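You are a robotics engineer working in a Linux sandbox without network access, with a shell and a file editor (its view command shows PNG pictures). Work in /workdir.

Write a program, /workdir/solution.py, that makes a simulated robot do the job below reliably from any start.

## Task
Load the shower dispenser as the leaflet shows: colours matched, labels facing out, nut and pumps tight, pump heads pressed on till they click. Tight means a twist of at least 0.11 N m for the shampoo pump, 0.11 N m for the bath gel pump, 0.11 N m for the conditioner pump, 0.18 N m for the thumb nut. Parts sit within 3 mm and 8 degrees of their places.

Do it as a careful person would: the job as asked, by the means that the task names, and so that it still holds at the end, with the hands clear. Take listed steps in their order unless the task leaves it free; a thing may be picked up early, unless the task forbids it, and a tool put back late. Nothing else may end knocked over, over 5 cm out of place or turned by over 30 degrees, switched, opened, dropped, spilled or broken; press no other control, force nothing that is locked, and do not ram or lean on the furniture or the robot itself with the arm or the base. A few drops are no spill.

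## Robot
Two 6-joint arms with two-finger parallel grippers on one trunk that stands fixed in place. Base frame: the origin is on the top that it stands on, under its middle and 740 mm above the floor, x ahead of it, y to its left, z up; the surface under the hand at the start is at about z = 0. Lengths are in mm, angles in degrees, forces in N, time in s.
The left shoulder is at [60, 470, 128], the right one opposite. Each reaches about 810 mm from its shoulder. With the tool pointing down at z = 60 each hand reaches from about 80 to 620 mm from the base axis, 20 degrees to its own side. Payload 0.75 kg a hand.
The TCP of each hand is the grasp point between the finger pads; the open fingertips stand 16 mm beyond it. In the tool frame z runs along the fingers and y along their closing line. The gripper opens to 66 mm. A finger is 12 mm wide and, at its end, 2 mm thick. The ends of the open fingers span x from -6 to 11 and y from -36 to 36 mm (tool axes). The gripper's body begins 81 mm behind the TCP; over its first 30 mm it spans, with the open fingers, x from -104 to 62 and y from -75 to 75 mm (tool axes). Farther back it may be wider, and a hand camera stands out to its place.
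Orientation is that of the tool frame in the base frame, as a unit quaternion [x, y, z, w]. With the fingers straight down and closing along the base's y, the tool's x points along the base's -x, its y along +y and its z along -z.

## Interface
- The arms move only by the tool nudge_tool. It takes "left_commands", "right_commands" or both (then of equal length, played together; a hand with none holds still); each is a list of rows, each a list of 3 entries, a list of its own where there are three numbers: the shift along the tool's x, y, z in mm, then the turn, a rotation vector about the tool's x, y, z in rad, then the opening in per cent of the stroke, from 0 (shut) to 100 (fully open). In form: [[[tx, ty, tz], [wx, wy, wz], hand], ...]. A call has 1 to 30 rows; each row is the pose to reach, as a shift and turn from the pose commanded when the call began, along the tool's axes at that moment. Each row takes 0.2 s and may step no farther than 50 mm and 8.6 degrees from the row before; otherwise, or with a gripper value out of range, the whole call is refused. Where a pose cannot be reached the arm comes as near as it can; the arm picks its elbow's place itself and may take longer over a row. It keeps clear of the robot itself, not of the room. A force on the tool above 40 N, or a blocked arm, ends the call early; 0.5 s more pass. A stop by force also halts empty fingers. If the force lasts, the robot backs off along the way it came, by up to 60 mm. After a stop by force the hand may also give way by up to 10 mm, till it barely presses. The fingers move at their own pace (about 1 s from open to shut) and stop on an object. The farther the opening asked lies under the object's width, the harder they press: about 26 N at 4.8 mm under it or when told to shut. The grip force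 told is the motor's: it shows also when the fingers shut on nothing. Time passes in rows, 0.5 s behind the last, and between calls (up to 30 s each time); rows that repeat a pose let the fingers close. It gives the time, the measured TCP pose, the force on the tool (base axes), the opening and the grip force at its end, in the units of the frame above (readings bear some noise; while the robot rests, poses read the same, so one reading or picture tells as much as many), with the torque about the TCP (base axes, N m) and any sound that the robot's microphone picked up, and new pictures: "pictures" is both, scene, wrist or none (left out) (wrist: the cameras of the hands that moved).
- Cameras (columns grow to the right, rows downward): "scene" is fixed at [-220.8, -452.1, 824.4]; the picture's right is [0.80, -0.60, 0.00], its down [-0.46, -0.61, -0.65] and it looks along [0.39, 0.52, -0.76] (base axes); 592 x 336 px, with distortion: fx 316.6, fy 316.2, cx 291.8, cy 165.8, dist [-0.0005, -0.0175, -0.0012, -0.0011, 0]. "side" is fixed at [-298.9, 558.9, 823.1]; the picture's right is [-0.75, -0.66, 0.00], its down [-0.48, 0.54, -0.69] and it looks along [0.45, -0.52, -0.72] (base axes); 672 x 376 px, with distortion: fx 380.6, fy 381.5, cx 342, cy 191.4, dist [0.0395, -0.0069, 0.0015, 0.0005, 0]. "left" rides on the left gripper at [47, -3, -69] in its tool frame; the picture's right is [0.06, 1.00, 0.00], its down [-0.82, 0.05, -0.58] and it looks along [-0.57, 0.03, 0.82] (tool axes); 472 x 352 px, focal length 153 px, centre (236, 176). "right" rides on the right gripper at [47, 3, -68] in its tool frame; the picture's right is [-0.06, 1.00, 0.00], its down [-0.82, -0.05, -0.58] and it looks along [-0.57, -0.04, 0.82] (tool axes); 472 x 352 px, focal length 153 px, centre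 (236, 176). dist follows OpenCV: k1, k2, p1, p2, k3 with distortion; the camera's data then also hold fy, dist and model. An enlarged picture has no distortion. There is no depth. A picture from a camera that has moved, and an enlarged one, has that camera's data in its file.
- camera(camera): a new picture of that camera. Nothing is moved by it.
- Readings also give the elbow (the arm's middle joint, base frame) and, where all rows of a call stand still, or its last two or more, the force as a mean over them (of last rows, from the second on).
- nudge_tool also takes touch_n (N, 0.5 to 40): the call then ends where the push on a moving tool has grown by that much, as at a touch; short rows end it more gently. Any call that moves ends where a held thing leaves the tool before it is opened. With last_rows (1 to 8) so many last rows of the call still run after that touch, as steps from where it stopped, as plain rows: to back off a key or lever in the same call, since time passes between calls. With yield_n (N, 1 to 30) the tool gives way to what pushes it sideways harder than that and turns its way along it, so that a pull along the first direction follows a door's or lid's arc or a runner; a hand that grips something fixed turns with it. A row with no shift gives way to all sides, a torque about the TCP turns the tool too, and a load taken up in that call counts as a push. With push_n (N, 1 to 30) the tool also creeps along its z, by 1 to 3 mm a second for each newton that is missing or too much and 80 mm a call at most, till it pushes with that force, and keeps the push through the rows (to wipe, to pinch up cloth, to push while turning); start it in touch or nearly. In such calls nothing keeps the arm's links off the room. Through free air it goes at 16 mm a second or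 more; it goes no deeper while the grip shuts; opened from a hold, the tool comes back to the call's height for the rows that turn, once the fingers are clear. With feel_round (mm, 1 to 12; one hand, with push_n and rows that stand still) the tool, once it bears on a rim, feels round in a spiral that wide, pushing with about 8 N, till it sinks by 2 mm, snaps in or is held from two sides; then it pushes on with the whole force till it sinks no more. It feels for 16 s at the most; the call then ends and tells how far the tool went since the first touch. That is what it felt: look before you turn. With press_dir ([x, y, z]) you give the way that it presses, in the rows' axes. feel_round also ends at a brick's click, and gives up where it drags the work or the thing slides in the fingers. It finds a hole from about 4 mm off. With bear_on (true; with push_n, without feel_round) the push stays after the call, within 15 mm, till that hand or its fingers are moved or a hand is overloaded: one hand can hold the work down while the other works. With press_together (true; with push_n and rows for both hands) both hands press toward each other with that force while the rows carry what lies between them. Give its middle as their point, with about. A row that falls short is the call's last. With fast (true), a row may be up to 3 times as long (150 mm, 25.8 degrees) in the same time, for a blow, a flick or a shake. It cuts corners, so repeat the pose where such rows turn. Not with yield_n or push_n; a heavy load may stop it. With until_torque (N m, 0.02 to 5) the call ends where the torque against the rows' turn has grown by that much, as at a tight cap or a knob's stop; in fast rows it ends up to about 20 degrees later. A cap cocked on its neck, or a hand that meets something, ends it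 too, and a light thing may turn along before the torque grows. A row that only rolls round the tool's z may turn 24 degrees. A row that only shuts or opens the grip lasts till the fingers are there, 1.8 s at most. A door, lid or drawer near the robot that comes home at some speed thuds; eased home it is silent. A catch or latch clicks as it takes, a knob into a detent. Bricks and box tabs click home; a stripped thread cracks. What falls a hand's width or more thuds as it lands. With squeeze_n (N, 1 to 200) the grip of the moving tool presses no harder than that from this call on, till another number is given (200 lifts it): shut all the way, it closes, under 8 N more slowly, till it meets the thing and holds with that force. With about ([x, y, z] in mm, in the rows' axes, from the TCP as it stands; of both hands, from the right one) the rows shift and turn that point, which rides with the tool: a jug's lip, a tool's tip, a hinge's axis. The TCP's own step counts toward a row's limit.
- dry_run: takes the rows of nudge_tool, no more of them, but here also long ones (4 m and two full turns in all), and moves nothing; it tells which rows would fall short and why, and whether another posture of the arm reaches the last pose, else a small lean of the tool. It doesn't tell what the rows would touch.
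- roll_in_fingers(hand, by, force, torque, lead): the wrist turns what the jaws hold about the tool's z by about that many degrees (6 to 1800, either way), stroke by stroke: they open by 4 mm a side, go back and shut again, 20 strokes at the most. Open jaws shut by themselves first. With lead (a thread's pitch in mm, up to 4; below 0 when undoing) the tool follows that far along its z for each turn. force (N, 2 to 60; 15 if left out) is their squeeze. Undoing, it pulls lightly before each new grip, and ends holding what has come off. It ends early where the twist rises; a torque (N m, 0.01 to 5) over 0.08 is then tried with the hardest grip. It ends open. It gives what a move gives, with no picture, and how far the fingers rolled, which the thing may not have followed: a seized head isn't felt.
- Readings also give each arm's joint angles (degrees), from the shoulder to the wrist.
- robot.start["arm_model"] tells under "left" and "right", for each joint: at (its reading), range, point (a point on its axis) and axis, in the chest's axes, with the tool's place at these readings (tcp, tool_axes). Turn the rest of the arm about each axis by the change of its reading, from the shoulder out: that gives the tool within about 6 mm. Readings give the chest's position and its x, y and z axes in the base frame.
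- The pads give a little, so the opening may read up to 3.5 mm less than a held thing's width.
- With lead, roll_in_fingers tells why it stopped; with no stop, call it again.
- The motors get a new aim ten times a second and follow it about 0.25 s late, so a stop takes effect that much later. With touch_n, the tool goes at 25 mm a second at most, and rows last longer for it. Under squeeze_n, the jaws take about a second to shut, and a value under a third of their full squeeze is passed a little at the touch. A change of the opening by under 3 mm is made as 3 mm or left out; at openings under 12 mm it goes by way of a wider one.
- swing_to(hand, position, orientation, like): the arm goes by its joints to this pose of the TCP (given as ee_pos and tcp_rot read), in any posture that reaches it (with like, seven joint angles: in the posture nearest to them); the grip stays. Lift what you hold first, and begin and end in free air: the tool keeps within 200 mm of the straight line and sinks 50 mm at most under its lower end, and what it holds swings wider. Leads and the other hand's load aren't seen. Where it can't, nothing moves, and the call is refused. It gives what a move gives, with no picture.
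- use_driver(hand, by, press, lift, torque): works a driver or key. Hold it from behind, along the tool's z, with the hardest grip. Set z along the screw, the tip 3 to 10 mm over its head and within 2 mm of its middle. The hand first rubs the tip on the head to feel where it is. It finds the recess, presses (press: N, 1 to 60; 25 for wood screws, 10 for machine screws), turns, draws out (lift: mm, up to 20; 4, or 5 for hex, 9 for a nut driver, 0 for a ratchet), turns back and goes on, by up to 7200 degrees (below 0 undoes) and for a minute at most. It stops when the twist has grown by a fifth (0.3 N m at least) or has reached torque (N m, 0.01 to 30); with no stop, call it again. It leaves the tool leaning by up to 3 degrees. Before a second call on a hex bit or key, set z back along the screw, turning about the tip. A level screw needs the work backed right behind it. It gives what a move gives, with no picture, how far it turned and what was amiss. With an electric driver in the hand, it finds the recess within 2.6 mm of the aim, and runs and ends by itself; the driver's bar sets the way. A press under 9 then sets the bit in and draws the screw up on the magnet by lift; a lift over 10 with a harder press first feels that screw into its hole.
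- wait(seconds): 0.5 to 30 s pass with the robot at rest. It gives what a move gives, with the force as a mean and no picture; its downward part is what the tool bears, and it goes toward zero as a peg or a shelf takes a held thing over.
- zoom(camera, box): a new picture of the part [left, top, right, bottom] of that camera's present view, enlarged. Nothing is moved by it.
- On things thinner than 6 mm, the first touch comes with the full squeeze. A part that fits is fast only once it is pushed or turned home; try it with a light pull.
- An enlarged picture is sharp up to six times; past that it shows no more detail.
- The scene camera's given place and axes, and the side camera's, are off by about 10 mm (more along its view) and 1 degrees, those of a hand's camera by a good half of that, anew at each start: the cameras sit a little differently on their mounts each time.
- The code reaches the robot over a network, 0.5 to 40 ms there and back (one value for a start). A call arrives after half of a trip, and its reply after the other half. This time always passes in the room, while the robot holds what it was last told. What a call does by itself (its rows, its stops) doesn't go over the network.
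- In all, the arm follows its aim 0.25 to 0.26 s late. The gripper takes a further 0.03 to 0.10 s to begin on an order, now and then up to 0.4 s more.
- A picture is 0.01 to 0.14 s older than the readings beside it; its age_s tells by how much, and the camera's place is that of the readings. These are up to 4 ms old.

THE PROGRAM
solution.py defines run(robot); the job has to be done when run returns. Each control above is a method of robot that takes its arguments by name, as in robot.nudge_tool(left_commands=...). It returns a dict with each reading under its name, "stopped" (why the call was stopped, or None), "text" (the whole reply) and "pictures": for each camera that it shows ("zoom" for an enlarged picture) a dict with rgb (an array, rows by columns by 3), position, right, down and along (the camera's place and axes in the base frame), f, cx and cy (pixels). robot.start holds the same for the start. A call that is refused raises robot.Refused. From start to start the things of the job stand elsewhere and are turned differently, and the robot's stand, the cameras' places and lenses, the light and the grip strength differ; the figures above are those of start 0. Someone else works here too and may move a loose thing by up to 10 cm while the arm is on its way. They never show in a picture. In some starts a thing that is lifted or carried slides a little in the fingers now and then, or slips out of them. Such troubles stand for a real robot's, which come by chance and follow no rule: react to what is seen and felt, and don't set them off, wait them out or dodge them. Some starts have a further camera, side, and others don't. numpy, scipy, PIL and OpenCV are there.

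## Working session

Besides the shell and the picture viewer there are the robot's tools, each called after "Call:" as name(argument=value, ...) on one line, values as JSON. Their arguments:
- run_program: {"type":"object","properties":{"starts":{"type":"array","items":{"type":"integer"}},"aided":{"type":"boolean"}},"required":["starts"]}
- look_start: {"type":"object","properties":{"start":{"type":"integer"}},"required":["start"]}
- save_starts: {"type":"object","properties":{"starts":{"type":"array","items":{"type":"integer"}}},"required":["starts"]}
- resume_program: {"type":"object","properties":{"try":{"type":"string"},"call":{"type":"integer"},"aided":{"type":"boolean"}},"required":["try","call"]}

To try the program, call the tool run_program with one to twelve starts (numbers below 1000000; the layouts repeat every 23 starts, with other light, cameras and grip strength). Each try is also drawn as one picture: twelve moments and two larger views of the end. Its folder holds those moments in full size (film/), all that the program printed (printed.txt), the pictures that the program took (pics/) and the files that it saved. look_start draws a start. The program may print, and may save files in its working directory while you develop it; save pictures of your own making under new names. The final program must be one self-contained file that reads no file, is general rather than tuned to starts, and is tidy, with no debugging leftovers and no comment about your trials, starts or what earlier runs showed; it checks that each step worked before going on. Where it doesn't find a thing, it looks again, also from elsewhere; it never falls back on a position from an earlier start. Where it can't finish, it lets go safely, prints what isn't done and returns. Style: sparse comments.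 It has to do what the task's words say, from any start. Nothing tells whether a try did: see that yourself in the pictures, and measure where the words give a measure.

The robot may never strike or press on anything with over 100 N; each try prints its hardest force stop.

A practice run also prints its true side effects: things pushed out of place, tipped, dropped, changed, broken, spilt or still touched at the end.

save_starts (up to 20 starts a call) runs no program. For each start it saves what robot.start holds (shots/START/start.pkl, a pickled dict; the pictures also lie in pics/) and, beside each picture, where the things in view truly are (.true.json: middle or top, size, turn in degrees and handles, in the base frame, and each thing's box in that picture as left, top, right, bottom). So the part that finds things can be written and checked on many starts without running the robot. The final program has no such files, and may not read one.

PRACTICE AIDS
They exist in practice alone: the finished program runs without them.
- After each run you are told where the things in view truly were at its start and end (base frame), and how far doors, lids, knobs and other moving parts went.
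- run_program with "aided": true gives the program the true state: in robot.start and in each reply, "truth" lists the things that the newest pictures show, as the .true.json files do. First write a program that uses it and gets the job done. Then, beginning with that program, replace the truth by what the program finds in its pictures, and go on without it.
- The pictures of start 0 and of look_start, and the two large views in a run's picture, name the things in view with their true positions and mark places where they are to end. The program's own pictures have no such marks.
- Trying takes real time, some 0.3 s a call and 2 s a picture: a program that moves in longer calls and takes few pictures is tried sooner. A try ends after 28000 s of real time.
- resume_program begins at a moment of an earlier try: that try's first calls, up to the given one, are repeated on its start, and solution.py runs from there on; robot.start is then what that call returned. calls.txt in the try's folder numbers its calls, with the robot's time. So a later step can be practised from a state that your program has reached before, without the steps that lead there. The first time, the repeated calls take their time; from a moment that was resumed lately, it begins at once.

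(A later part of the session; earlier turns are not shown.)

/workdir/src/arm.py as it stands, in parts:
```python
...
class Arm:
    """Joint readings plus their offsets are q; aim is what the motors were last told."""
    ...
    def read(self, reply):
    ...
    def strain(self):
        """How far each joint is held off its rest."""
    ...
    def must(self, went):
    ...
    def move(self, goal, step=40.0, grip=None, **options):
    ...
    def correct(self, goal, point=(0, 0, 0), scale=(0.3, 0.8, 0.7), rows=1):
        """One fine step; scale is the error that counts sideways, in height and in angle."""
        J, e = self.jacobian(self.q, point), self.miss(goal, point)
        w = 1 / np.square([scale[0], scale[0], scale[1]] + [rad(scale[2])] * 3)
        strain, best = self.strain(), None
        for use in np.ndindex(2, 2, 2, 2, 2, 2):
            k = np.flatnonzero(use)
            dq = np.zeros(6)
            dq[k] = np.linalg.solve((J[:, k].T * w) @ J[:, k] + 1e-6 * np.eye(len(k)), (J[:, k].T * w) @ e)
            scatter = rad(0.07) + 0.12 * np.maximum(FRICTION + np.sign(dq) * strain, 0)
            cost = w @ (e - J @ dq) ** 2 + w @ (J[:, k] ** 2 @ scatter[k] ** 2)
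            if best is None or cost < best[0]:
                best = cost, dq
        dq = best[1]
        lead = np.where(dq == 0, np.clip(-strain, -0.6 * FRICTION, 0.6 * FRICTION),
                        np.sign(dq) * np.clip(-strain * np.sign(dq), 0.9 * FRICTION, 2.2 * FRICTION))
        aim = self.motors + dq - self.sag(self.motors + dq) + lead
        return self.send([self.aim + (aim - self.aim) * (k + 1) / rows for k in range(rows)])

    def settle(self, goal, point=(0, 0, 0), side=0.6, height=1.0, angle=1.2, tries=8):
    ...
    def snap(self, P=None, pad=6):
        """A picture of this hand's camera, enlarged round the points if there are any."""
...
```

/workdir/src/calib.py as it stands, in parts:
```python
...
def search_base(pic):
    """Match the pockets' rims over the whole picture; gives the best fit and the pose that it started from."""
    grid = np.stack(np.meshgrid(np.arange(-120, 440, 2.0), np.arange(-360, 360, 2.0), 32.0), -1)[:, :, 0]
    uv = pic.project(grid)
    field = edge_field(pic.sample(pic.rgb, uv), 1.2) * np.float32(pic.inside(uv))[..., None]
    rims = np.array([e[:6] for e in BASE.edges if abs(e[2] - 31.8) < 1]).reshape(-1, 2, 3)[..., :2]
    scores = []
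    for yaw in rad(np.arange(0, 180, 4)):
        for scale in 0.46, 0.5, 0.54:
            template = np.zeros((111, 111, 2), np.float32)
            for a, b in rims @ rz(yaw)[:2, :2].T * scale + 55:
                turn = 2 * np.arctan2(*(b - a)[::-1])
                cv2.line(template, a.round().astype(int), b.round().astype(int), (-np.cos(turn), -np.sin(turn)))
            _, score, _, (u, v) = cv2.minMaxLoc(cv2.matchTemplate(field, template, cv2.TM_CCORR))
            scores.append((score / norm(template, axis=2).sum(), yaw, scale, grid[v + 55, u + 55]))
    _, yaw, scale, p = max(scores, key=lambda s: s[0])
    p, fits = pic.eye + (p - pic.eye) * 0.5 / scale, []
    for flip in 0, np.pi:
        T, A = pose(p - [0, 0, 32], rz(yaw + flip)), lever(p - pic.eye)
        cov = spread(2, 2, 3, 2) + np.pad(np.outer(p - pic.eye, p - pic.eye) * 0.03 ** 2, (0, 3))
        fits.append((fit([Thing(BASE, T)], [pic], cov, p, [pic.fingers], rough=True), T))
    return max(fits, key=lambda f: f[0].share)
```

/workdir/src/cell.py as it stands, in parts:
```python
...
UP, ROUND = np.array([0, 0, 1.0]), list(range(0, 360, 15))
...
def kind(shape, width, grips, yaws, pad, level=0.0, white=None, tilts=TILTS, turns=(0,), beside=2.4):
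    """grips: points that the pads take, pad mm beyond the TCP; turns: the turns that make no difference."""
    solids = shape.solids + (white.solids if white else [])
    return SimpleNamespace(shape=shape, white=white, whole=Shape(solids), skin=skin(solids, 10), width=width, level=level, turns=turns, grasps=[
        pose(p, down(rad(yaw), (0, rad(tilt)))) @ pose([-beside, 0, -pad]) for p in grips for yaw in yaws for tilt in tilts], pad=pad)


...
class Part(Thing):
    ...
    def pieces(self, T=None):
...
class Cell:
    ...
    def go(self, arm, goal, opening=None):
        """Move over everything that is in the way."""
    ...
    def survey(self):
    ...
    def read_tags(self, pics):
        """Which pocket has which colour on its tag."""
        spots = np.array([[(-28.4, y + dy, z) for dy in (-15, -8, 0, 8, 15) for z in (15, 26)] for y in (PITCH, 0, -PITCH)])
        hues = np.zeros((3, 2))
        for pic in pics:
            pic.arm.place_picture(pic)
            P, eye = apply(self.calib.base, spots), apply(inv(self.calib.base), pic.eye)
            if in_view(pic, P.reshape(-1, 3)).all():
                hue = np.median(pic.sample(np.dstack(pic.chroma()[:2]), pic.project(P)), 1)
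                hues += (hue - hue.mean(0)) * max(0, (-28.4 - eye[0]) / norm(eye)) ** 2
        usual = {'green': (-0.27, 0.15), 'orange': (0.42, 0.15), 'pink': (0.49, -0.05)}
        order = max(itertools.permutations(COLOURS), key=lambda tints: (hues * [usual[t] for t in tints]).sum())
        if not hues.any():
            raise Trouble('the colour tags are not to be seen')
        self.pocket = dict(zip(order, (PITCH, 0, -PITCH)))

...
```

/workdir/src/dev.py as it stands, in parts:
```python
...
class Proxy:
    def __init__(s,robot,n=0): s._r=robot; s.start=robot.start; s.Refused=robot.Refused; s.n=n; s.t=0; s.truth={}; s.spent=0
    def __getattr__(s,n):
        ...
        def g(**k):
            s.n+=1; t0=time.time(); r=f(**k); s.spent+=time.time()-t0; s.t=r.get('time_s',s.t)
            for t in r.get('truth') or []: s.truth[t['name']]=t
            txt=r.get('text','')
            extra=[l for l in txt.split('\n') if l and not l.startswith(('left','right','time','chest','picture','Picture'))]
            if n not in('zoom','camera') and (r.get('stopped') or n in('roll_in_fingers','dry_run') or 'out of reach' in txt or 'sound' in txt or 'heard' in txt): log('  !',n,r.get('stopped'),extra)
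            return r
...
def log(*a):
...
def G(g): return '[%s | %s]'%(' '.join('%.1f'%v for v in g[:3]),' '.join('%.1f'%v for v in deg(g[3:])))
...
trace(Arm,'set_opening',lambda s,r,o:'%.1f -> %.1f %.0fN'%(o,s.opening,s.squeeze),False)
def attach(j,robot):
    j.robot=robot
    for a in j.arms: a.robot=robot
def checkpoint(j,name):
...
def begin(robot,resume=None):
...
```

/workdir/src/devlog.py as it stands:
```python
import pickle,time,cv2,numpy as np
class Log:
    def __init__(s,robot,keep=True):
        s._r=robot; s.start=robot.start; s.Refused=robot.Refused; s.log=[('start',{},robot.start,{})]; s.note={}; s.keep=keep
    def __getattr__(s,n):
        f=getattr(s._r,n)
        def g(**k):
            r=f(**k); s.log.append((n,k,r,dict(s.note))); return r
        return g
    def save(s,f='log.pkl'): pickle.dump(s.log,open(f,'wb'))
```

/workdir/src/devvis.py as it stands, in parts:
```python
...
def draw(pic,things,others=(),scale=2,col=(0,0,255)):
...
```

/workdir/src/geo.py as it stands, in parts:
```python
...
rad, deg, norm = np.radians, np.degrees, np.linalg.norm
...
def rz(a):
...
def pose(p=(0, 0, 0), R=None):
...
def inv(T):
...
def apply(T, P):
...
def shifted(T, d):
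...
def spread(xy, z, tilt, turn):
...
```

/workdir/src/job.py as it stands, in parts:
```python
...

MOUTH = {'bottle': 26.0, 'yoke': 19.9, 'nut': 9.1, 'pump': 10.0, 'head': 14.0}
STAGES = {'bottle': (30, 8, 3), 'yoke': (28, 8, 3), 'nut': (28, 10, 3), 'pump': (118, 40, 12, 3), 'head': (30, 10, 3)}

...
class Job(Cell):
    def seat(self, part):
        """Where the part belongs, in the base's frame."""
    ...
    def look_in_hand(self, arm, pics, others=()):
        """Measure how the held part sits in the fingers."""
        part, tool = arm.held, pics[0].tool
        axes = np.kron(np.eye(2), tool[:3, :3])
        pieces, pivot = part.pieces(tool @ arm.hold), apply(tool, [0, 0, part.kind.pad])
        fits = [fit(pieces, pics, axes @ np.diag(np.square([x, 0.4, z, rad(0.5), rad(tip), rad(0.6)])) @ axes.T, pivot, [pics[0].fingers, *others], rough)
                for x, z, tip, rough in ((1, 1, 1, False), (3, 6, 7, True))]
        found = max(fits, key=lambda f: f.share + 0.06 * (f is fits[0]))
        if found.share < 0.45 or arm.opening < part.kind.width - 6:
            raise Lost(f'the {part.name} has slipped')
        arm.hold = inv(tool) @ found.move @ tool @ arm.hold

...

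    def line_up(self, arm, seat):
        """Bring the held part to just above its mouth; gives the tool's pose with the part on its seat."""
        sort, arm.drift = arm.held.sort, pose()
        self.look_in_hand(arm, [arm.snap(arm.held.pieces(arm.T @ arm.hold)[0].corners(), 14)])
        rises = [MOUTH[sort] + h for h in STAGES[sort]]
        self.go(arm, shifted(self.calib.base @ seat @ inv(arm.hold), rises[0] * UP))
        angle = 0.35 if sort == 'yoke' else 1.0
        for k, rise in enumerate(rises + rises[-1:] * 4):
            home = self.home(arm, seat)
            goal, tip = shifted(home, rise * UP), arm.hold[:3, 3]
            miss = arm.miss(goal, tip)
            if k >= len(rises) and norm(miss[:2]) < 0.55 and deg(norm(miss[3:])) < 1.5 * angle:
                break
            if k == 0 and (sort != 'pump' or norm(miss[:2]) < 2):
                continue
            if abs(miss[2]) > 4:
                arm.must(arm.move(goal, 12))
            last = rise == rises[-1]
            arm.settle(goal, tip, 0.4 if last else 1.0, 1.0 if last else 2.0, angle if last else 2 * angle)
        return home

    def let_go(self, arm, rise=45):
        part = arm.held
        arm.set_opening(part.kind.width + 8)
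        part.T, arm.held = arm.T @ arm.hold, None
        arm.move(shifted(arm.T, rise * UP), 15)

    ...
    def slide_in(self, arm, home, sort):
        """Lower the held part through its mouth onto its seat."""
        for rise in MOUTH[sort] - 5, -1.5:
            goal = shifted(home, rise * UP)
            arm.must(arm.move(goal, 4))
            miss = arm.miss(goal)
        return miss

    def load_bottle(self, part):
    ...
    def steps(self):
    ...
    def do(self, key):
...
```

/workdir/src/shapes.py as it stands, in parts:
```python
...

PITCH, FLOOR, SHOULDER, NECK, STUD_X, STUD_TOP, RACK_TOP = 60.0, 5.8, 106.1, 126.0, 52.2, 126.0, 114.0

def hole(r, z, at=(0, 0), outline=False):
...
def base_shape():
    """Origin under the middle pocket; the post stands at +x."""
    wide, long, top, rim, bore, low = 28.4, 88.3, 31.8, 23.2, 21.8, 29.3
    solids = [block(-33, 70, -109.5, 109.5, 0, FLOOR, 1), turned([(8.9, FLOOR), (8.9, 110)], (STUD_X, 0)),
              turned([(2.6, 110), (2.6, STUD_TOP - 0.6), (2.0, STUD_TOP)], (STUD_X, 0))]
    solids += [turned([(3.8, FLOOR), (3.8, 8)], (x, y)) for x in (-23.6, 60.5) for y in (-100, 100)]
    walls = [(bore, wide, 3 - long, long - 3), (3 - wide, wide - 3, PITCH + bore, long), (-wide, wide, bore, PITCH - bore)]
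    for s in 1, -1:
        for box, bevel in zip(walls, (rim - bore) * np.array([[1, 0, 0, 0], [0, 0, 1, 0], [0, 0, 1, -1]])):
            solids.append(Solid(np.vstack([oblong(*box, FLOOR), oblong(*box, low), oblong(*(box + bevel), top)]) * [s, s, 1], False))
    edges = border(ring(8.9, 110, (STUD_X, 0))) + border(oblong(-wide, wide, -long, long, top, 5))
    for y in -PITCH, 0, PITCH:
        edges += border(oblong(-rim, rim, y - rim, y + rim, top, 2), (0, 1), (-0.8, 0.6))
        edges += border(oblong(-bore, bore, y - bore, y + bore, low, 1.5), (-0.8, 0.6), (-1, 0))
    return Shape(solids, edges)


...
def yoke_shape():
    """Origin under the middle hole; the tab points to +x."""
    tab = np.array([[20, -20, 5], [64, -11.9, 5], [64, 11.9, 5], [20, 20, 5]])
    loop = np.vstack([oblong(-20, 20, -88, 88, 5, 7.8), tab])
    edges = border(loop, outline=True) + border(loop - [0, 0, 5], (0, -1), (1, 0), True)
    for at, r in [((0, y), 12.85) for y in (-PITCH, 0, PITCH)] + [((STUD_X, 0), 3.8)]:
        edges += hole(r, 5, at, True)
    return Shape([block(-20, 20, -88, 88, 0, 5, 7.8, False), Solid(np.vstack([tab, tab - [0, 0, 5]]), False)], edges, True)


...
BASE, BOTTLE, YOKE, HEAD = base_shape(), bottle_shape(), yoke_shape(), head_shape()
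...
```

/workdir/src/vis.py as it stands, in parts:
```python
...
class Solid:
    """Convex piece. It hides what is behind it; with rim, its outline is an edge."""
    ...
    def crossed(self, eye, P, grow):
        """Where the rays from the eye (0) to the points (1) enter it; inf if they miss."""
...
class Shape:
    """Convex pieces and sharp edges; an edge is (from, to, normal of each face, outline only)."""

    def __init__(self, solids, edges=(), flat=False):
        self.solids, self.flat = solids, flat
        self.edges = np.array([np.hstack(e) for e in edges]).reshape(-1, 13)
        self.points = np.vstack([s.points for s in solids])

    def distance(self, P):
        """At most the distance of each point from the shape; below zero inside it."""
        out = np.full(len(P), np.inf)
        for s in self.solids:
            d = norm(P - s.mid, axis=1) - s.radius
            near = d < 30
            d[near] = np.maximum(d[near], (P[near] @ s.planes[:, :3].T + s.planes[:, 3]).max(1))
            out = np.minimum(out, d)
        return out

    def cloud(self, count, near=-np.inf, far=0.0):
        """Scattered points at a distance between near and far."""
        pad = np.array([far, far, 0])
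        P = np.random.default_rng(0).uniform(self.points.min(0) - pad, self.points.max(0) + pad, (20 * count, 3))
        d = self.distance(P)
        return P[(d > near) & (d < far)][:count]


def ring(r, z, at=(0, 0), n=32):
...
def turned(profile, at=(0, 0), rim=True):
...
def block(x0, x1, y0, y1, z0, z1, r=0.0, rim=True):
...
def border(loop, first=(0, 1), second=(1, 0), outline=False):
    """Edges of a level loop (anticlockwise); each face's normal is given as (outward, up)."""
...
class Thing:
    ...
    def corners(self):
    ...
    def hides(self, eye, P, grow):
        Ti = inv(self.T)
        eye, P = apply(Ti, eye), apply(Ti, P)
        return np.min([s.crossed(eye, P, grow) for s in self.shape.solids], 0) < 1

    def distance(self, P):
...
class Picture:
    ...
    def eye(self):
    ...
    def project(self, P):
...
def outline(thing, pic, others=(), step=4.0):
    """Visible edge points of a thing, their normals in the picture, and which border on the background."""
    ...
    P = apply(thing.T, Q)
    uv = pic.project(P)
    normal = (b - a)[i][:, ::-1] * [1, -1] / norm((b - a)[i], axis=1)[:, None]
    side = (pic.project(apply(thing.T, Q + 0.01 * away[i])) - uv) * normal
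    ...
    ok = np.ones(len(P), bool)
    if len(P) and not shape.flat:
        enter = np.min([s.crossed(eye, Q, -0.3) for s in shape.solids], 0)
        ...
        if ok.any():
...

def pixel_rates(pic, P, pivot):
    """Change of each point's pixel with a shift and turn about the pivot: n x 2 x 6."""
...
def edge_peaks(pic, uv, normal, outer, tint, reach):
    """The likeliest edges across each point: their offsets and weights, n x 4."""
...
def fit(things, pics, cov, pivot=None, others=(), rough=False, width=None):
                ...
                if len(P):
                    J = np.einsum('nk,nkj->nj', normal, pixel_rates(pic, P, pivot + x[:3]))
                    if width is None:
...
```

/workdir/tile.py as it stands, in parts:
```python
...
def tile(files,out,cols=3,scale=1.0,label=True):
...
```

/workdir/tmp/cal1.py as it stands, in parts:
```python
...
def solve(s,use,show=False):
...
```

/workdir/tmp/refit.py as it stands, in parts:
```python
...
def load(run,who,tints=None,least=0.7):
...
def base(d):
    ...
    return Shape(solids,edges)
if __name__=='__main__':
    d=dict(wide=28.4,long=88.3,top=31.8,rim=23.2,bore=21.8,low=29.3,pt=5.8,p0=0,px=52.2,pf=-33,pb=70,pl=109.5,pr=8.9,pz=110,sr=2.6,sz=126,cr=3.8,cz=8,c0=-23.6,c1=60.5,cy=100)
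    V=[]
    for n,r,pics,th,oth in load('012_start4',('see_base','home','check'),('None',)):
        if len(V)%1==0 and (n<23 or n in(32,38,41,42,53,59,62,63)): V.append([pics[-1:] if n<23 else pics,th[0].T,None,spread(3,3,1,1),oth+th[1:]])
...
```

View /workdir/tmp/a.png

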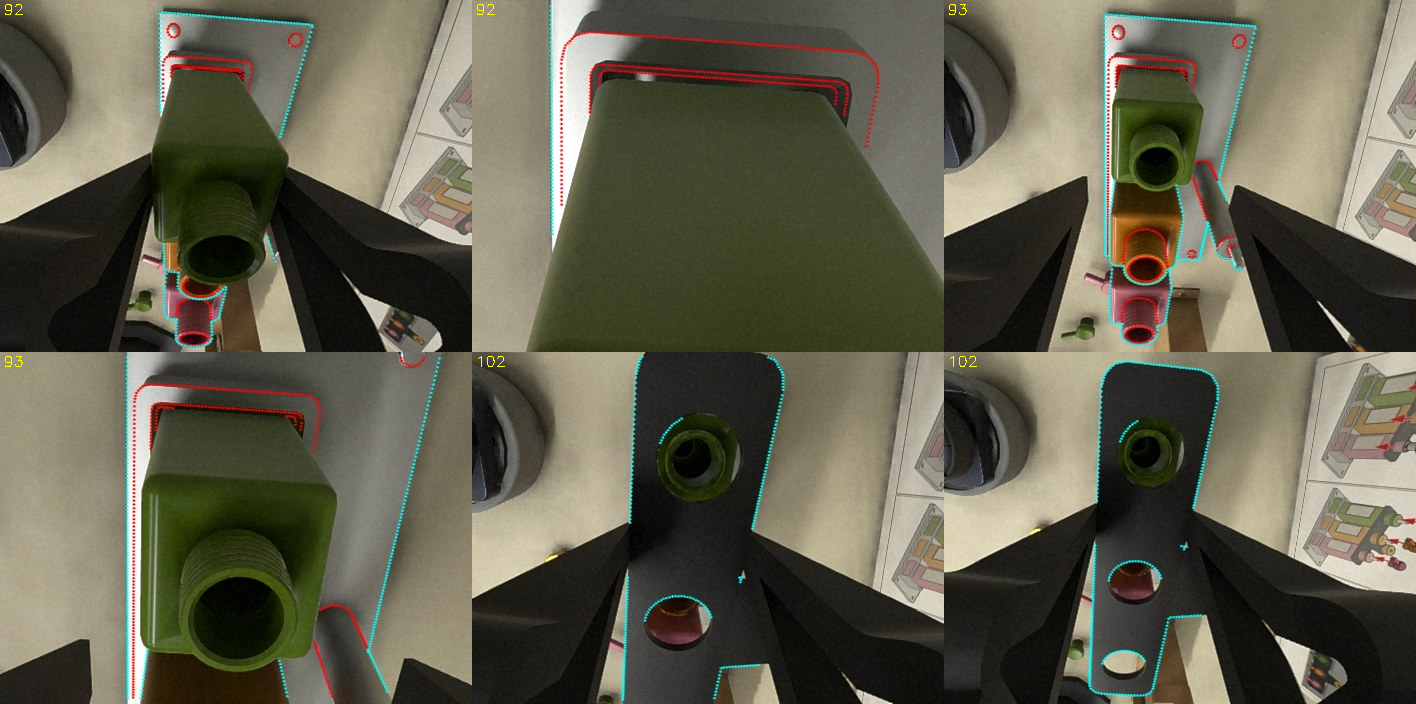

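```bash
cd /workdir; sed -n '186,198p' runs/012_start4/calls.txt | cut -c1-260; cat tmp/resp.py | head -40; cat exp/e6.py | head -60
```

```text
186 144.2 s zoom
187 144.2 s zoom
188 145.2 s nudge_tool
189 146.1 s nudge_tool
190 146.8 s nudge_tool
191 147.5 s nudge_tool
192 148.2 s nudge_tool
193 149.0 s nudge_tool
194 149.7 s nudge_tool
195 150.4 s nudge_tool
196 151.2 s nudge_tool
197 151.2 s zoom
198 151.2 s zoom
import sys,pickle; sys.path[:0]=['src','.']
from arm import *
np.set_printoptions(suppress=True,linewidth=200,precision=2,floatmode='fixed',sign=' ')
L=pickle.load(open(sys.argv[1]+'/log.pkl','rb'))
class R: start=L[0][2]
A={h:Arm(R,h) for h in('left','right')}; D={h:[] for h in A}
for n,k,r,note in L[:470]:
    if n=='swing_to': a=A[k['hand']]; a.aim=a.ik(pose(k['position'],Rotation.from_quat(k['orientation']).as_matrix())); a.read(r)
    if n=='nudge_tool':
        h='left' if 'left_commands' in k else 'right'; a=A[h]; rows=k[h+'_commands']; q0=a.motors.copy(); s0=a.strain(); aim0=a.aim
        a.aim=a.ik(a.fk(a.aim)@pose(rows[-1][0],rot(rows[-1][1]))); a.read(r)
        if len(rows)<=4 and norm(rows[-1][0])<35: D[h].append(deg([a.aim-aim0,a.motors-q0,s0,a.strain()]))
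W=300; im=np.full((2*W,6*W,3),255,np.uint8)
for i,h in enumerate(D):
    d=np.array(D[h])
    for j in range(6):
        sc=W/2/(2.0 if j in(1,2) else 1.0); o=np.array([j*W+W/2,i*W+W/2])
        for g in np.arange(-2,2.01,.5):
            if abs(g*sc)<W/2: cv2.line(im,(int(o[0]+g*sc),i*W),(int(o[0]+g*sc),i*W+W),(200,200,200) if g else (0,0,0)); cv2.line(im,(j*W,int(o[1]+g*sc)),(j*W+W,int(o[1]+g*sc)),(200,200,200) if g else (0,0,0))
        cv2.rectangle(im,(j*W,i*W),(j*W+W,i*W+W),(255,0,0),2)
        for da,dq,s0,s1 in d[:,:,j]:
            x=da-s0   # pull if it stood still
            if abs(x*sc)<W/2 and abs(dq*sc)<W/2: cv2.circle(im,(int(o[0]+x*sc),int(o[1]-dq*sc)),2,(0,0,255) if s0>0 else (0,150,0),-1)
cv2.imwrite('tmp/a.png',im)
import sys; sys.path.insert(0,'/workdir/src')
from arm import *
from devlog import Log
def run(robot):
    robot=Log(robot)
    L,R=Arm(robot,'left'),Arm(robot,'right')
    try:
        for a in L,R:
            a.reset_aim(); a.follow(a.arc(pose([290,a.side*450,320],down(0))))
        for a in L,R:
            for x,y,psi,tilt in ((280,330,0,0),(270,130,0,0),(150,70,0,0),(40,160,0,0),(80,300,0,0)):
                p=np.array([x,a.side*y,320.]); d=p-a.shoulder
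                T=pose(p,down(np.arctan2(d[1],d[0])+rad(psi),(0,rad(tilt)))); print(a.name,a.slack(T))
                a.follow(a.arc(T)); robot.note=dict(name='look')
                robot.camera(camera=a.name)
                for box in([0,0,236,176],[236,0,472,176]): robot.zoom(camera=a.name,box=box)
                robot.note=dict(name='fingers')
                if x==270 or x==80: robot.zoom(camera=a.name,box=[156,100,316,220])
            a.follow(a.arc(pose([290,a.side*450,320],down(0))))
    finally: robot.save()
```

```bash
cd /workdir; python3 - <<'E'
import re
def sub(f,a,b):
    s=open(f).read(); assert s.count(a)==1,(f,a,s.count(a)); open(f,'w').write(s.replace(a,b))
sub('src/shapes.py',"PITCH, FLOOR, SHOULDER, NECK, STUD_X, STUD_TOP, RACK_TOP = 60.0, 5.8, 106.1, 126.0, 52.2, 126.0, 114.0",
"PITCH, FLOOR, RIM, SHOULDER, NECK, STUD_X, STUD_TOP, RACK_TOP = 60.0, 8.0, 34.0, 106.1, 126.0, 52.3, 128.5, 114.0")
sub('src/shapes.py',"""    wide, long, top, rim, bore, low = 28.4, 88.3, 31.8, 23.2, 21.8, 29.3
    solids = [block(-33, 70, -109.5, 109.5, 0, FLOOR, 1), turned([(8.9, FLOOR), (8.9, 110)], (STUD_X, 0)),
              turned([(2.6, 110), (2.6, STUD_TOP - 0.6), (2.0, STUD_TOP)], (STUD_X, 0))]
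    solids += [turned([(3.8, FLOOR), (3.8, 8)], (x, y)) for x in (-23.6, 60.5) for y in (-100, 100)]""",
"""    wide, long, top, rim, bore, low = 28.9, 88.5, RIM, 23.8, 22.0, RIM - 2.5
    solids = [block(-32.5, 69.8, -109.2, 109.2, 0, FLOOR, 1), turned([(8.9, FLOOR), (8.9, 113)], (STUD_X, 0)),
              turned([(2.8, 113), (2.8, STUD_TOP - 0.6), (2.2, STUD_TOP)], (STUD_X, 0))]
    solids += [turned([(4, FLOOR), (4, FLOOR + 2)], (x, y)) for x in (-23.7, 60.7) for y in (-100, 100)]""")
sub('src/shapes.py',"border(ring(8.9, 110, (STUD_X, 0)))","border(ring(8.9, 113, (STUD_X, 0)))")
sub('src/shapes.py',"""    for at, r in [((0, y), 12.85) for y in (-PITCH, 0, PITCH)] + [((STUD_X, 0), 3.8)]:
        edges += hole(r, 5, at, True)
    return Shape([block(-20, 20, -88, 88, 0, 5, 7.8, False), Solid(np.vstack([tab, tab - [0, 0, 5]]), False)], edges, True)""",
"""    holes = [((0, y), 12.85) for y in (-PITCH, 0, PITCH)] + [((STUD_X, 0), 3.8)]
    for at, r in holes:
        edges += hole(r, 5, at, True) + border(ring(r, 0, at, 24), (0, -1), (-1, 0), True)
    return Shape([block(-20, 20, -88, 88, 0, 5, 7.8, False), Solid(np.vstack([tab, tab - [0, 0, 5]]), False)], edges, holes)""")
sub('src/vis.py',"""    \"\"\"Convex pieces and sharp edges; an edge is (from, to, normal of each face, outline only).\"\"\"

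    def __init__(self, solids, edges=(), flat=False):
        self.solids, self.flat = solids, flat""","""    \"\"\"Convex pieces and sharp edges; an edge is (from, to, normal of each face, outline only). A plate may have holes.\"\"\"

    def __init__(self, solids, edges=(), holes=()):
        self.solids, self.holes = solids, holes""")
sub('src/vis.py',"""        return np.min([s.crossed(eye, P, grow) for s in self.shape.solids], 0) < 1
""","""        hidden = np.min([s.crossed(eye, P, grow) for s in self.shape.solids], 0) < 1
        for at, r in self.shape.holes:
            t = np.minimum((self.shape.points[[0, -1], 2, None] - eye[2]) / np.minimum(P[:, 2] - eye[2], -1e-3), 1)
            hidden &= (norm(eye[:2] + t[..., None] * (P - eye)[:, :2] - at, axis=2) > r - grow).any(0)
        return hidden
""")
sub('src/vis.py',"if len(P) and not shape.flat:","if len(P) and not shape.holes:")
sub('src/calib.py',"np.arange(-360, 360, 2.0), 32.0)","np.arange(-360, 360, 2.0), RIM)")
sub('src/calib.py',"abs(e[2] - 31.8) < 1","abs(e[2] - RIM) < 1")
sub('src/calib.py',"pose(p - [0, 0, 32], rz(yaw + flip))","pose(p - [0, 0, RIM], rz(yaw + flip))")
sub('src/cell.py',"for z in (15, 26)] for y","for z in (17, 28)] for y")
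sub('src/cell.py',"[(-28.4, y + dy, z)","[(-28.9, y + dy, z)")
sub('src/cell.py',"(-28.4 - eye[0])","(-28.9 - eye[0])")
sub('src/cell.py',"whole=Shape(solids),","whole=Shape(solids, holes=shape.holes),")
E
python3 -c "
import sys; sys.path.insert(0,'src')
from job import *
print(YOKE.points[[0,-1]])"
```

```text
[[20.  80.2  0. ]
 [20.  20.   0. ]]
```

```bash
cd /workdir; cat > tmp/sub.py <<'E'
def sub(f,a,b,n=1):
    f='/workdir/src/'+f if '/' not in f else f
    s=open(f).read(); assert s.count(a)==n,(f,a[:70],s.count(a)); open(f,'w').write(s.replace(a,b))
def cut(f,a,b,new):
    """replace from the start of a up to (not including) b"""
    f='/workdir/src/'+f if '/' not in f else f
    s=open(f).read(); assert s.count(a)==1,(f,a[:70],s.count(a)); i=s.index(a); k=s.index(b,i+1) if b else len(s); open(f,'w').write(s[:i]+new+s[k:])
E
python3 - <<'E'
import sys; sys.path.insert(0,'tmp')
from sub import *
sub('vis.py',"t = np.minimum((self.shape.points[[0, -1], 2, None] - eye[2])","t = np.minimum((np.unique(self.shape.points[:, 2])[:, None] - eye[2])")
cut('job.py',"    def line_up(self","    def let_go",'''    def line_up(self, arm, seat):
        """Bring the held part to just above its mouth; gives the tool's pose with the part on its seat."""
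        sort, arm.drift = arm.held.sort, pose()
        self.look_in_hand(arm, [arm.snap(arm.held.pieces(arm.T @ arm.hold)[0].corners(), 14)])
        rises = [MOUTH[sort] + h for h in STAGES[sort]]
        self.go(arm, shifted(self.calib.base @ seat @ inv(arm.hold), rises[0] * UP))
        home = self.home(arm, seat)
        side, angle = FINE[sort]
        for rise in rises[1:] + rises[-1:] * 3:
            goal, tip, last = shifted(home, rise * UP), arm.hold[:3, 3], rise == rises[-1]
            if abs(arm.miss(goal, tip)[2]) > 3:
                arm.must(arm.move(goal, 12))
            arm.settle(goal, tip, *((0.8 * side, 1.2, angle) if last else (1.2, 2.5, 2 * angle)))
            home = self.home(arm, seat)
            miss = arm.miss(shifted(home, rise * UP), tip)
            if last and norm(miss[:2]) < side and deg(norm(miss[3:])) < 1.5 * angle:
                break
        return home

''')
sub('job.py',"STAGES = {'bottle': (30, 8, 3), 'yoke': (28, 8, 3), 'nut': (28, 10, 3), 'pump': (118, 40, 12, 3), 'head': (30, 10, 3)}",
"STAGES = {'bottle': (30, 8, 3), 'yoke': (28, 8, 3), 'nut': (28, 10, 3), 'pump': (122, 110, 40, 12, 3), 'head': (30, 10, 3)}\nFINE = {'bottle': (0.9, 1.0), 'yoke': (0.55, 0.4), 'nut': (0.55, 1.0), 'pump': (0.6, 1.0), 'head': (0.55, 1.0)}")
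sub('job.py',"'nut': 9.1","'nut': 9.4")
sub('job.py',"np.square([x, 0.4, z,","np.square([x, 1.0, z,")
sub('job.py',"""        for rise in MOUTH[sort] - 5, -1.5:
            goal = shifted(home, rise * UP)
            arm.must(arm.move(goal, 4))
            miss = arm.miss(goal)
        return miss
""","""        for rise in MOUTH[sort] - 4, MOUTH[sort] - 10, -1.5:
            goal = shifted(home, rise * UP)
            arm.must(arm.move(goal, 4))
            miss = arm.miss(goal)
            self.home(arm, self.seat(arm.held))
        return miss
""")
sub('dev.py',"def attach(",'''_correct=Arm.correct
def correct(s,goal,point=(0,0,0),*a,**k):
    e,q0,s0,a0=s.miss(goal,point),s.motors.copy(),s.strain(),s.aim.copy(); r=_correct(s,goal,point,*a,**k)
    if FINELOG: log('   fine',G(e),'want',deg(s.want),'got',deg(s.motors-q0),'s0',deg(s0),'s1',deg(s.strain()))
    return r
Arm.correct=correct; FINELOG=True
def truth(j,*names):
    j.robot.camera(camera='scene')
    for n,t in j.robot.truth.items():
        if any(k in n for k in names): log('TRUTH',n,t['centre'],'yaw',t['yaw']+90,'tilt',t['tilt'],t['foot_top_z'],{k:v for k,v in t.items() if k not in('name','centre','yaw','tilt','foot_top_z','box','size')})
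def attach(''')
sub('arm.py',"        dq = best[1]\n","        dq = self.want = best[1]\n")
sub('dev.py',"            txt=r.get('text','')\n","            txt=r.get('text',''); s.calls.append((s.n,n,k,{a:b for a,b in r.items() if a not in('pictures','truth')}))\n")
sub('dev.py',"s.truth={}; s.spent=0","s.truth={}; s.spent=0; s.calls=[]")
E
cat > solution.py <<'E'
import sys; sys.path.insert(0,'/workdir/src')
import dev
from dev import *
dev.SAVE=2
def run(robot):
    t0=time.time(); j=begin(robot)
    try:
        j.survey(); checkpoint(j,'survey'); log(j.pocket,j.calib.x[24:],deg(j.calib.x[:6]),deg(j.calib.x[12:18]))
        for key in j.steps(): j.do(key); truth(j,key[0]); checkpoint(j,key[0]+'_'+key[1])
    except Exception: log(traceback.format_exc()); print(traceback.format_exc()[-600:])
    pickle.dump(j.robot.calls,open('calls.pkl','wb'))
    print('real',round(time.time()-t0),'in calls',round(j.robot.spent))
E
```

```text
(no output)
```

Call:
run_program(starts=[4,0], aided=true)

```text
start 4: the program ran to its end; ended at 176 s after 255 calls; force stops 0; side effects: none; picture: runs/013_start4/film.png
truly, at the start (base frame, mm): square shampoo bottle middle [302.0, 197.0, 63.0], turned -95.0 degrees; square bath gel bottle middle [179.0, 120.0, 63.0], turned -82.0 degrees; square conditioner bottle middle [215.0, 323.0, 63.0], turned -94.0 degrees; locking yoke middle [63.0, 221.0, 17.0], turned -64.0 degrees; thumb nut middle [60.0, -104.0, 8.0], turned -63.0 degrees; shampoo pump middle [220.0, -382.0, 79.0], turned -90.0 degrees; bath gel pump middle [220.0, -258.0, 79.0], turned -90.0 degrees; conditioner pump middle [220.0, -320.0, 79.0], turned -90.0 degrees; shampoo pump head middle [91.0, -293.0, 11.0], turned -69.0 degrees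; bath gel pump head middle [5.0, -343.0, 11.0], turned -61.0 degrees; conditioner pump head middle [125.0, -193.0, 11.0], turned -118.0 degrees; leaflet middle [457.0, -84.0, 133.0], turned -75.0 degrees
truly, at the end (base frame, mm): square shampoo bottle middle [160.0, 11.0, 71.0], turned -90.0 degrees; square bath gel bottle middle [160.0, -49.0, 71.0], turned -89.0 degrees; square conditioner bottle middle [160.0, -109.0, 71.0], turned -90.0 degrees; locking yoke middle [182.0, -49.0, 116.0], turned -90.0 degrees; thumb nut middle [60.0, -104.0, 8.0], turned -63.0 degrees; shampoo pump middle [220.0, -382.0, 79.0], turned -90.0 degrees; bath gel pump middle [220.0, -258.0, 79.0], turned -90.0 degrees; conditioner pump middle [220.0, -320.0, 79.0], turned -90.0 degrees; shampoo pump head middle [91.0, -293.0, 11.0], turned -69.0 degrees; bath gel pump head middle [5.0, -343.0, 11.0], turned -61.0 degrees; conditioner pump head middle [125.0, -193.0, 11.0], turned -118.0 degrees; leaflet middle [457.0, -84.0, 133.0], turned -75.0 degrees
real 252 in calls 235

start 0: the program ran to its end; ended at 189 s after 266 calls; force stops 0; side effects: none; picture: runs/013_start0/film.png
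truly, at the start (base frame, mm): square shampoo bottle middle [197.0, 319.0, 63.0], turned -106.0 degrees; square bath gel bottle middle [268.0, 210.0, 63.0], turned -94.0 degrees; square conditioner bottle middle [291.0, 431.0, 63.0], turned -105.0 degrees; locking yoke middle [20.0, 231.0, 3.0], turned -62.0 degrees; thumb nut middle [153.0, -97.0, 8.0], turned -104.0 degrees; shampoo pump middle [220.0, -282.0, 79.0], turned -90.0 degrees; bath gel pump middle [220.0, -158.0, 79.0], turned -90.0 degrees; conditioner pump middle [220.0, -220.0, 79.0], turned -90.0 degrees; shampoo pump head middle [29.0, -199.0, 11.0], turned -122.0 degrees; bath gel pump head middle [-16.0, -275.0, 11.0], turned -129.0 degrees; conditioner pump head middle [137.0, -191.0, 11.0], turned -110.0 degrees; leaflet middle [464.0, 78.0, 133.0], turned -88.0 degrees
truly, at the end (base frame, mm): square shampoo bottle middle [159.0, 111.0, 71.0], turned -90.0 degrees; square bath gel bottle middle [160.0, 51.0, 71.0], turned -90.0 degrees; square conditioner bottle middle [160.0, -9.0, 71.0], turned -90.0 degrees; locking yoke middle [182.0, 52.0, 116.0], turned -90.0 degrees; thumb nut middle [153.0, -97.0, 8.0], turned -104.0 degrees; shampoo pump middle [220.0, -282.0, 79.0], turned -90.0 degrees; bath gel pump middle [220.0, -158.0, 79.0], turned -90.0 degrees; conditioner pump middle [220.0, -220.0, 79.0], turned -90.0 degrees; shampoo pump head middle [29.0, -199.0, 11.0], turned -122.0 degrees; bath gel pump head middle [-16.0, -275.0, 11.0], turned -129.0 degrees; conditioner pump head middle [137.0, -191.0, 11.0], turned -110.0 degrees; leaflet middle [464.0, 78.0, 133.0], turned -88.0 degrees
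real 262 in calls 244
```

```bash
cd /workdir; sed -n '/> line_up left T(.*114/,$p' runs/013_start0/log.txt | grep -v 'look_in_hand.* R ' | cut -c1-250 | sed 's/   */ /g'; grep -h 'checkpoint' runs/013_start*/log.txt; grep -h '< check' runs/013_start*/log.txt
```

```text
 236 173.4 > line_up left T([ 0.5 0.4 114.1] y0 l0)
 237 173.4 fit#115 look_in_hand black 0.94 n397 [0.1 -0.0 0.2 | 0.1 -0.3 0.2] sd [0.1 0.1 0.1 | 0.2 0.2 0.1]
 238 175.9 < go left T([166.2 18.2 178.2] y91 l179) q[ 77. 21. 71. -0. 88. -12.]
 240 175.9 fit#117 look_in_hand black 0.94 n800 [-0.0 -0.0 0.1 | -0.1 -0.0 0.0] sd [0.1 0.1 0.1 | 0.2 0.2 0.1]
 240 175.9 fit#119 home None 0.97 n120 [0.0 -0.9 2.3 | -0.3 0.1 -0.1] sd [0.1 0.1 0.4 | 0.3 0.3 0.4]
 240 175.9 < home miss [0.5 -2.2 -45.8 | -0.3 -0.1 -0.2] hold T([32.1 0.2 16.2] y90 l179) op 39.0
 241 177.0 < settle True [0.0 -0.1 1.0 | -0.5 -0.1 -0.0]
 243 177.0 fit#120 look_in_hand black 0.93 n821 [0.0 0.0 -0.0 | -0.1 0.0 0.0] sd [0.1 0.1 0.1 | 0.2 0.2 0.1]
 243 177.0 fit#122 home None 0.97 n155 [-0.3 0.8 -0.3 | 0.1 -0.3 -0.2] sd [0.1 0.1 0.4 | 0.3 0.1 0.2]
 243 177.0 < home miss [-0.2 0.7 -27.2 | -0.3 -0.4 -0.2] hold T([32.1 0.2 16.3] y90 l179) op 39.0
 245 178.7 fine [0.1 0.3 2.2 | -0.4 -0.1 0.0] want [ 0. -0.3 0. 0. 0. 0. ] got [ 0.01 -0.04 0.13 0.01 -0.06 0.01] s0 [-0.1 0.88 -0.68 0.14 0.33 0.12] s1 [-0.05 1.14 -0.16 0.08 0.02 0.11]
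 246 179.4 fine [0.3 0.0 2.5 | -0.4 -0.1 0.0] want [ 0. -0.34 0. 0. 0. -0.08] got [-0. -0.2 -0.01 0.01 0.08 -0. ] s0 [-0.05 1.14 -0.16 0.08 0.02 0.11] s1 [-0.05 1.27 -0.17 0.09 0.1 0.23]
 247 180.1 fine [0.4 -0.3 0.8 | -0.3 -0.1 0.0] want [ 0. -0.12 0. -0.08 -0.1 0. ] got [ 0.01 -0.08 -0.12 -0. 0.34 0.03] s0 [-0.05 1.27 -0.17 0.09 0.1 0.23] s1 [-0.05 1.32 -0.29 0.19 0.56 0.13]
 248 180.8 fine [0.6 -1.0 -0.5 | -0.4 -0.1 0.0] want [ 0. 0. 0. -0.09 -0.3 0. ] got [-0.01 0.03 -0.03 -0.05 -0.41 0. ] s0 [-0.05 1.32 -0.29 0.19 0.56 0.13] s1 [-0.06 0.45 -0.32 0.22 0.2 0.1 ]
 249 181.6 fine [-0.0 0.6 -0.3 | -0.0 0.0 0.0] want [0. 0. 0.12 0. 0. 0. ] got [ 0.02 -0.03 0.05 -0.07 -0.04 -0.05] s0 [-0.06 0.45 -0.32 0.22 0.2 0.1 ] s1 [-0.04 0.39 -0.5 -0. 0.05 0.05]
 250 182.3 fine [-0.2 0.5 -0.3 | -0.0 0.1 0.1] want [0. 0. 0.11 0. 0. 0.1 ] got [-0.01 0.01 0.13 0.06 0.03 0.06] s0 [-0.04 0.39 -0.5 -0. 0.05 0.05] s1 [-0.05 0.4 -0.48 0.06 0.08 -0.2 ]
 250 182.3 < settle True [0.2 -0.1 0.5 | -0.2 -0.0 0.0]
 252 182.3 fit#123 look_in_hand black 0.93 n832 [0.0 0.1 0.0 | -0.1 0.0 0.0] sd [0.1 0.1 0.1 | 0.2 0.2 0.1]
 252 182.3 fit#125 home None 0.98 n162 [0.2 0.0 -0.2 | -0.0 0.0 -0.0] sd [0.1 0.1 0.3 | 0.3 0.1 0.2]
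 252 182.3 < home miss [0.4 -0.2 -22.6 | -0.1 -0.0 -0.0] hold T([32.2 0.2 16.3] y90 l179) op 39.0
 252 182.3 > slide_in left T([166. 17.9 132.1] y90 l179) yoke
 255 183.4 fit#126 look_in_hand black 0.92 n834 [-0.0 -0.0 -0.2 | 0.2 -0.1 0.0] sd [0.1 0.1 0.1 | 0.2 0.2 0.1]
 255 183.4 fit#128 home None 0.97 n157 [-0.0 -0.2 0.0 | -0.4 -0.0 -0.1] sd [0.1 0.1 0.3 | 0.3 0.1 0.1]
 255 183.4 < home miss [0.2 -0.7 -15.8 | -0.5 0.1 -0.1] hold T([32.2 0.2 16.3] y90 l180) op 39.0
 258 184.6 fit#129 look_in_hand black 0.86 n840 [-0.0 0.1 -0.1 | 0.1 -0.0 -0.1] sd [0.1 0.1 0.1 | 0.2 0.2 0.1]
 258 184.6 fit#131 home None 0.98 n207 [-0.1 0.2 0.5 | 0.2 0.1 0.1] sd [0.1 0.1 0.2 | 0.2 0.1 0.1]
 258 184.6 < home miss [0.5 -0.4 -7.6 | -0.7 0.2 0.2] hold T([32.3 0.2 16.3] y90 l180) op 39.0
 261 185.9 fit#132 look_in_hand black 0.84 n840 [0.0 -0.0 0.0 | -0.2 0.0 0.0] sd [0.1 0.1 0.1 | 0.2 0.2 0.1]
 261 185.9 fit#134 home None 0.96 n234 [-0.2 -0.2 -0.1 | 0.4 -0.0 0.1] sd [0.1 0.1 0.2 | 0.2 0.1 0.1]
 261 185.9 < home miss [0.3 -0.5 1.6 | -0.0 0.0 0.2] hold T([32.3 0.2 16.4] y90 l180) op 39.0
 261 185.9 < slide_in [0.7 -0.3 -0.4 | -0.1 -0.1 0.1]
 261 185.9 > let_go left 70
 262 187.0 < set_opening 48.0 -> 48.0 0N
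 263 188.7 > check left yoke T([ 0.5 0.4 114.1] y0 l0) ..
 265 188.7 fit#135 check None 0.98 n447 [-0.3 -0.0 3.0 | -0.1 -0.1 -0.3] sd [0.1 0.1 0.3 | 0.1 0.1 0.1]
 265 188.7 fit#136 check black 0.99 n252 [0.3 0.7 -2.5 | 0.3 0.0 -0.1] sd [0.1 0.1 0.3 | 0.3 0.5 0.1]
 265 188.7 < check [0.3 0.8 -2.5 | 0.3 0.0 -0.1]
 266 188.7 TRUTH locking yoke [182.0, 52.0, 116.0] yaw 0.0 tilt 0 [113.0, 118.0] {}
 266 188.7 == checkpoint yoke_black call 266
  58  64.8 == checkpoint survey call 58
 119 105.7 == checkpoint bottle_pink call 119
 165 130.3 == checkpoint bottle_orange call 165
 215 157.6 == checkpoint bottle_green call 215
 266 188.7 == checkpoint yoke_black call 266
  57  55.3 == checkpoint survey call 57
 106  91.3 == checkpoint bottle_pink call 106
 160 119.9 == checkpoint bottle_orange call 160
 206 145.5 == checkpoint bottle_green call 206
 255 175.7 == checkpoint yoke_black call 255
 118 105.7   < check [0.7 0.1 -1.0 | -0.3 0.1 -0.1]
 164 130.3   < check [0.9 -0.1 -1.1 | -0.2 0.0 0.1]
 214 157.6   < check [0.2 0.2 -1.2 | -0.3 -0.0 -0.0]
 265 188.7   < check [0.3 0.8 -2.5 | 0.3 0.0 -0.1]
 105  91.3   < check [0.9 -0.4 -1.9 | -0.5 0.2 -0.0]
 159 119.9   < check [0.8 -0.4 -1.6 | -0.1 0.0 0.8]
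 205 145.5   < check [0.6 -0.1 -1.5 | -0.2 0.1 -0.0]
 254 175.7   < check [0.2 0.5 -2.2 | 0.4 0.3 0.1]
```

```bash
cd /workdir; cat > tmp/joint.py <<'E'
import sys; sys.path[:0]=['src','.','tmp']
from refit import *
import parts0
def multi_fit(params,views,free,iters=5,prior={}):
    """views: [pics, make(params)->things, D, cov, others]"""
    params=dict(params); n=len(free)
    for it in range(iters):
        H=np.eye(n)*0.3; g=np.zeros(n)
        for v in views:
            pics,make,D,cov,oth=v; base=make(params); th=[t.at(D@t.T) for t in base]
            piv=apply(th[0].T,[0,0,60]); f=fit(th,pics,cov,piv,oth,width=2.0); v[2]=D=f.move@D
            if f.share<0.4: continue
            th=[t.at(D@t.T) for t in base]; alt=[make({**params,k:params[k]+.2}) for k in free]; rows=[]
            for pic in pics:
                for i,t in enumerate(th):
                    P,nr,outer=outline(t,pic,[o for o in th if o is not t]+list(oth))
                    if not len(P): continue
                    uv=pic.project(P); J=np.einsum('nk,nkj->nj',nr,pixel_rates(pic,P,piv)); off,w=edge_peaks(pic,uv,nr,outer,t.tint,6); cols=[]
                    for a in alt:
                        if a[i].shape is t.shape and np.allclose(a[i].T,base[i].T): cols.append(np.zeros(len(P))); continue
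                        P2,n2,_=outline(a[i].at(D@a[i].T),pic,(),0.7); uv2=pic.project(P2)
                        d,k=cKDTree(np.c_[uv2,n2*6]).query(np.c_[uv,nr*6]); cols.append(np.where(d<3,((uv2[k]-uv)*n2[k]).sum(1),0)/.2)
                    rows.append((np.c_[np.array(cols).T,J],off,w))
            J,off,w=(np.concatenate(x) for x in zip(*rows))
            w=w*np.exp(-.5*(off/(2.0 if it<iters-2 else 1.2))**2); w=w/(w.sum(1,keepdims=True)+.08)
            A=(J.T*w.sum(1))@J; b=J.T@(w*off).sum(1); K=np.linalg.inv(A[n:,n:]+np.linalg.inv(cov))
            H+=A[:n,:n]-A[:n,n:]@K@A[n:,:n]; g+=b[:n]-A[:n,n:]@K@b[n:]
        d=np.linalg.solve(H,g)
        for k,x in zip(free,d): params[k]=round(params[k]+float(np.clip(x*1.3,-1,1)),2)
        print(it,{k:params[k] for k in free},flush=True)
    print('sd',dict(zip(free,np.sqrt(np.diag(np.linalg.inv(H))).round(2).tolist())))
    return params
def cached(f,keys):
    c={}
    def g(d):
        k=tuple(d[x] for x in keys)
        if k not in c: c[k]=f(d)
        return c[k]
    return g
if __name__=='__main__':
    B=dict(wide=28.9,long=88.5,top=35,rim=23.8,bore=22,low=32.5,pt=9.5,p0=2,px=52.3,pf=-32.5,pb=69.8,pl=109.2,pr=8.9,pz=113,sr=2.8,sz=129,cr=4,cz=11.5,c0=-23.7,c1=60.7,cy=100)
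    O=dict(h=21,r=4.1,e=5.3,s=105,n=11.7,i=8.9,lw=16.3,l0=38.7,l1=92.3)
    mb,mo=cached(base,B),cached(parts0.bottle,O); d={**B,**O}; V=[]
    for run in('013_start0','013_start4'):
        r=run[-1]
        for t in 'gop': d.update({f'{r}{t}x':0,f'{r}{t}y':0,f'{r}{t}a':0})
        Y=dict(green=60,orange=0,pink=-60)
        def maker(tints,r=r): return lambda d:[Thing(mb(d),pose())]+[Thing(mo(d),pose([d[f'{r}{t[0]}x'],Y[t]+d[f'{r}{t[0]}y'],8],rz(d[f'{r}{t[0]}a']/50)),t) for t in tints]
        order=['pink','orange','green']; k=0
        for n,_,pics,th,oth in load(run,('see_base','check'),('None',)):
            if len(oth)==2 and oth[1].tint in Y and len(pics)==2: k+=1; V.append([pics,maker(order[:k]),th[0].T,spread(3,3,1,1),oth[:1]])
            elif len(pics)==1 and n%2: V.append([pics,maker([]),th[0].T,spread(3,3,1,1),oth])
    print(len(V)); d=multi_fit(d,V,[k for k in d if k not in('h','p0','bore','low','rim')],5)
    tile([draw(p,[t.at(v[2]@t.T) for t in v[1](d)],v[4],1) for v in V if len(v[0])==2 for p in v[0]][:9],'tmp/a.png',3)
E
time python3 tmp/joint.py | tail -3
```

```text
3 {'wide': 29.05, 'long': 88.27, 'top': 34.67, 'pt': 9.05, 'px': 53.0, 'pf': -31.99, 'pb': 70.23, 'pl': 109.74, 'pr': 8.93, 'pz': 113.81, 'sr': 2.74, 'sz': 129.22, 'cr': 3.96, 'cz': 10.29, 'c0': -23.73, 'c1': 61.04, 'cy': 100.36, 'r': 4.29, 'e': 5.74, 's': 106.84, 'n': 11.73, 'i': 8.87, 'lw': 16.13, 'l0': 38.53, 'l1': 92.13, '0gx': 0.27, '0gy': 0.79, '0ga': 0.01, '0ox': 1.13, '0oy': 0.55, '0oa': 0.11, '0px': 0.92, '0py': 0.64, '0pa': -0.1, '4gx': 1.14, '4gy': 0.65, '4ga': 0.04, '4ox': 1.15, '4oy': 0.24, '4oa': 0.72, '4px': 0.98, '4py': 1.2, '4pa': 0.02}
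4 {'wide': 29.01, 'long': 88.25, 'top': 34.9, 'pt': 9.16, 'px': 52.97, 'pf': -31.93, 'pb': 70.2, 'pl': 109.75, 'pr': 8.93, 'pz': 113.99, 'sr': 2.78, 'sz': 129.33, 'cr': 3.98, 'cz': 10.33, 'c0': -23.75, 'c1': 61.02, 'cy': 100.34, 'r': 4.28, 'e': 5.84, 's': 106.89, 'n': 11.74, 'i': 8.88, 'lw': 16.06, 'l0': 38.46, 'l1': 92.06, '0gx': 0.32, '0gy': 0.72, '0ga': -0.01, '0ox': 1.15, '0oy': 0.48, '0oa': 0.1, '0px': 0.94, '0py': 0.59, '0pa': -0.1, '4gx': 1.26, '4gy': 0.57, '4ga': 0.02, '4ox': 1.24, '4oy': 0.13, '4oa': 0.75, '4px': 1.09, '4py': 1.15, '4pa': 0.07}
sd {'wide': 0.01, 'long': 0.02, 'top': 0.04, 'pt': 0.08, 'px': 0.02, 'pf': 0.02, 'pb': 0.03, 'pl': 0.04, 'pr': 0.01, 'pz': 0.05, 'sr': 0.02, 'sz': 0.1, 'cr': 0.04, 'cz': 0.14, 'c0': 0.06, 'c1': 0.06, 'cy': 0.04, 'r': 0.05, 'e': 0.1, 's': 0.08, 'n': 0.01, 'i': 0.01, 'lw': 1.81, 'l0': 1.81, 'l1': 1.81, '0gx': 0.06, '0gy': 0.08, '0ga': 0.09, '0ox': 0.04, '0oy': 0.05, '0oa': 0.09, '0px': 0.05, '0py': 0.05, '0pa': 0.09, '4gx': 0.06, '4gy': 0.09, '4ga': 0.1, '4ox': 0.04, '4oy': 0.05, '4oa': 0.1, '4px': 0.05, '4py': 0.06, '4pa': 0.15}
real	0m30.044s
user	0m44.640s
sys	0m0.575s
```

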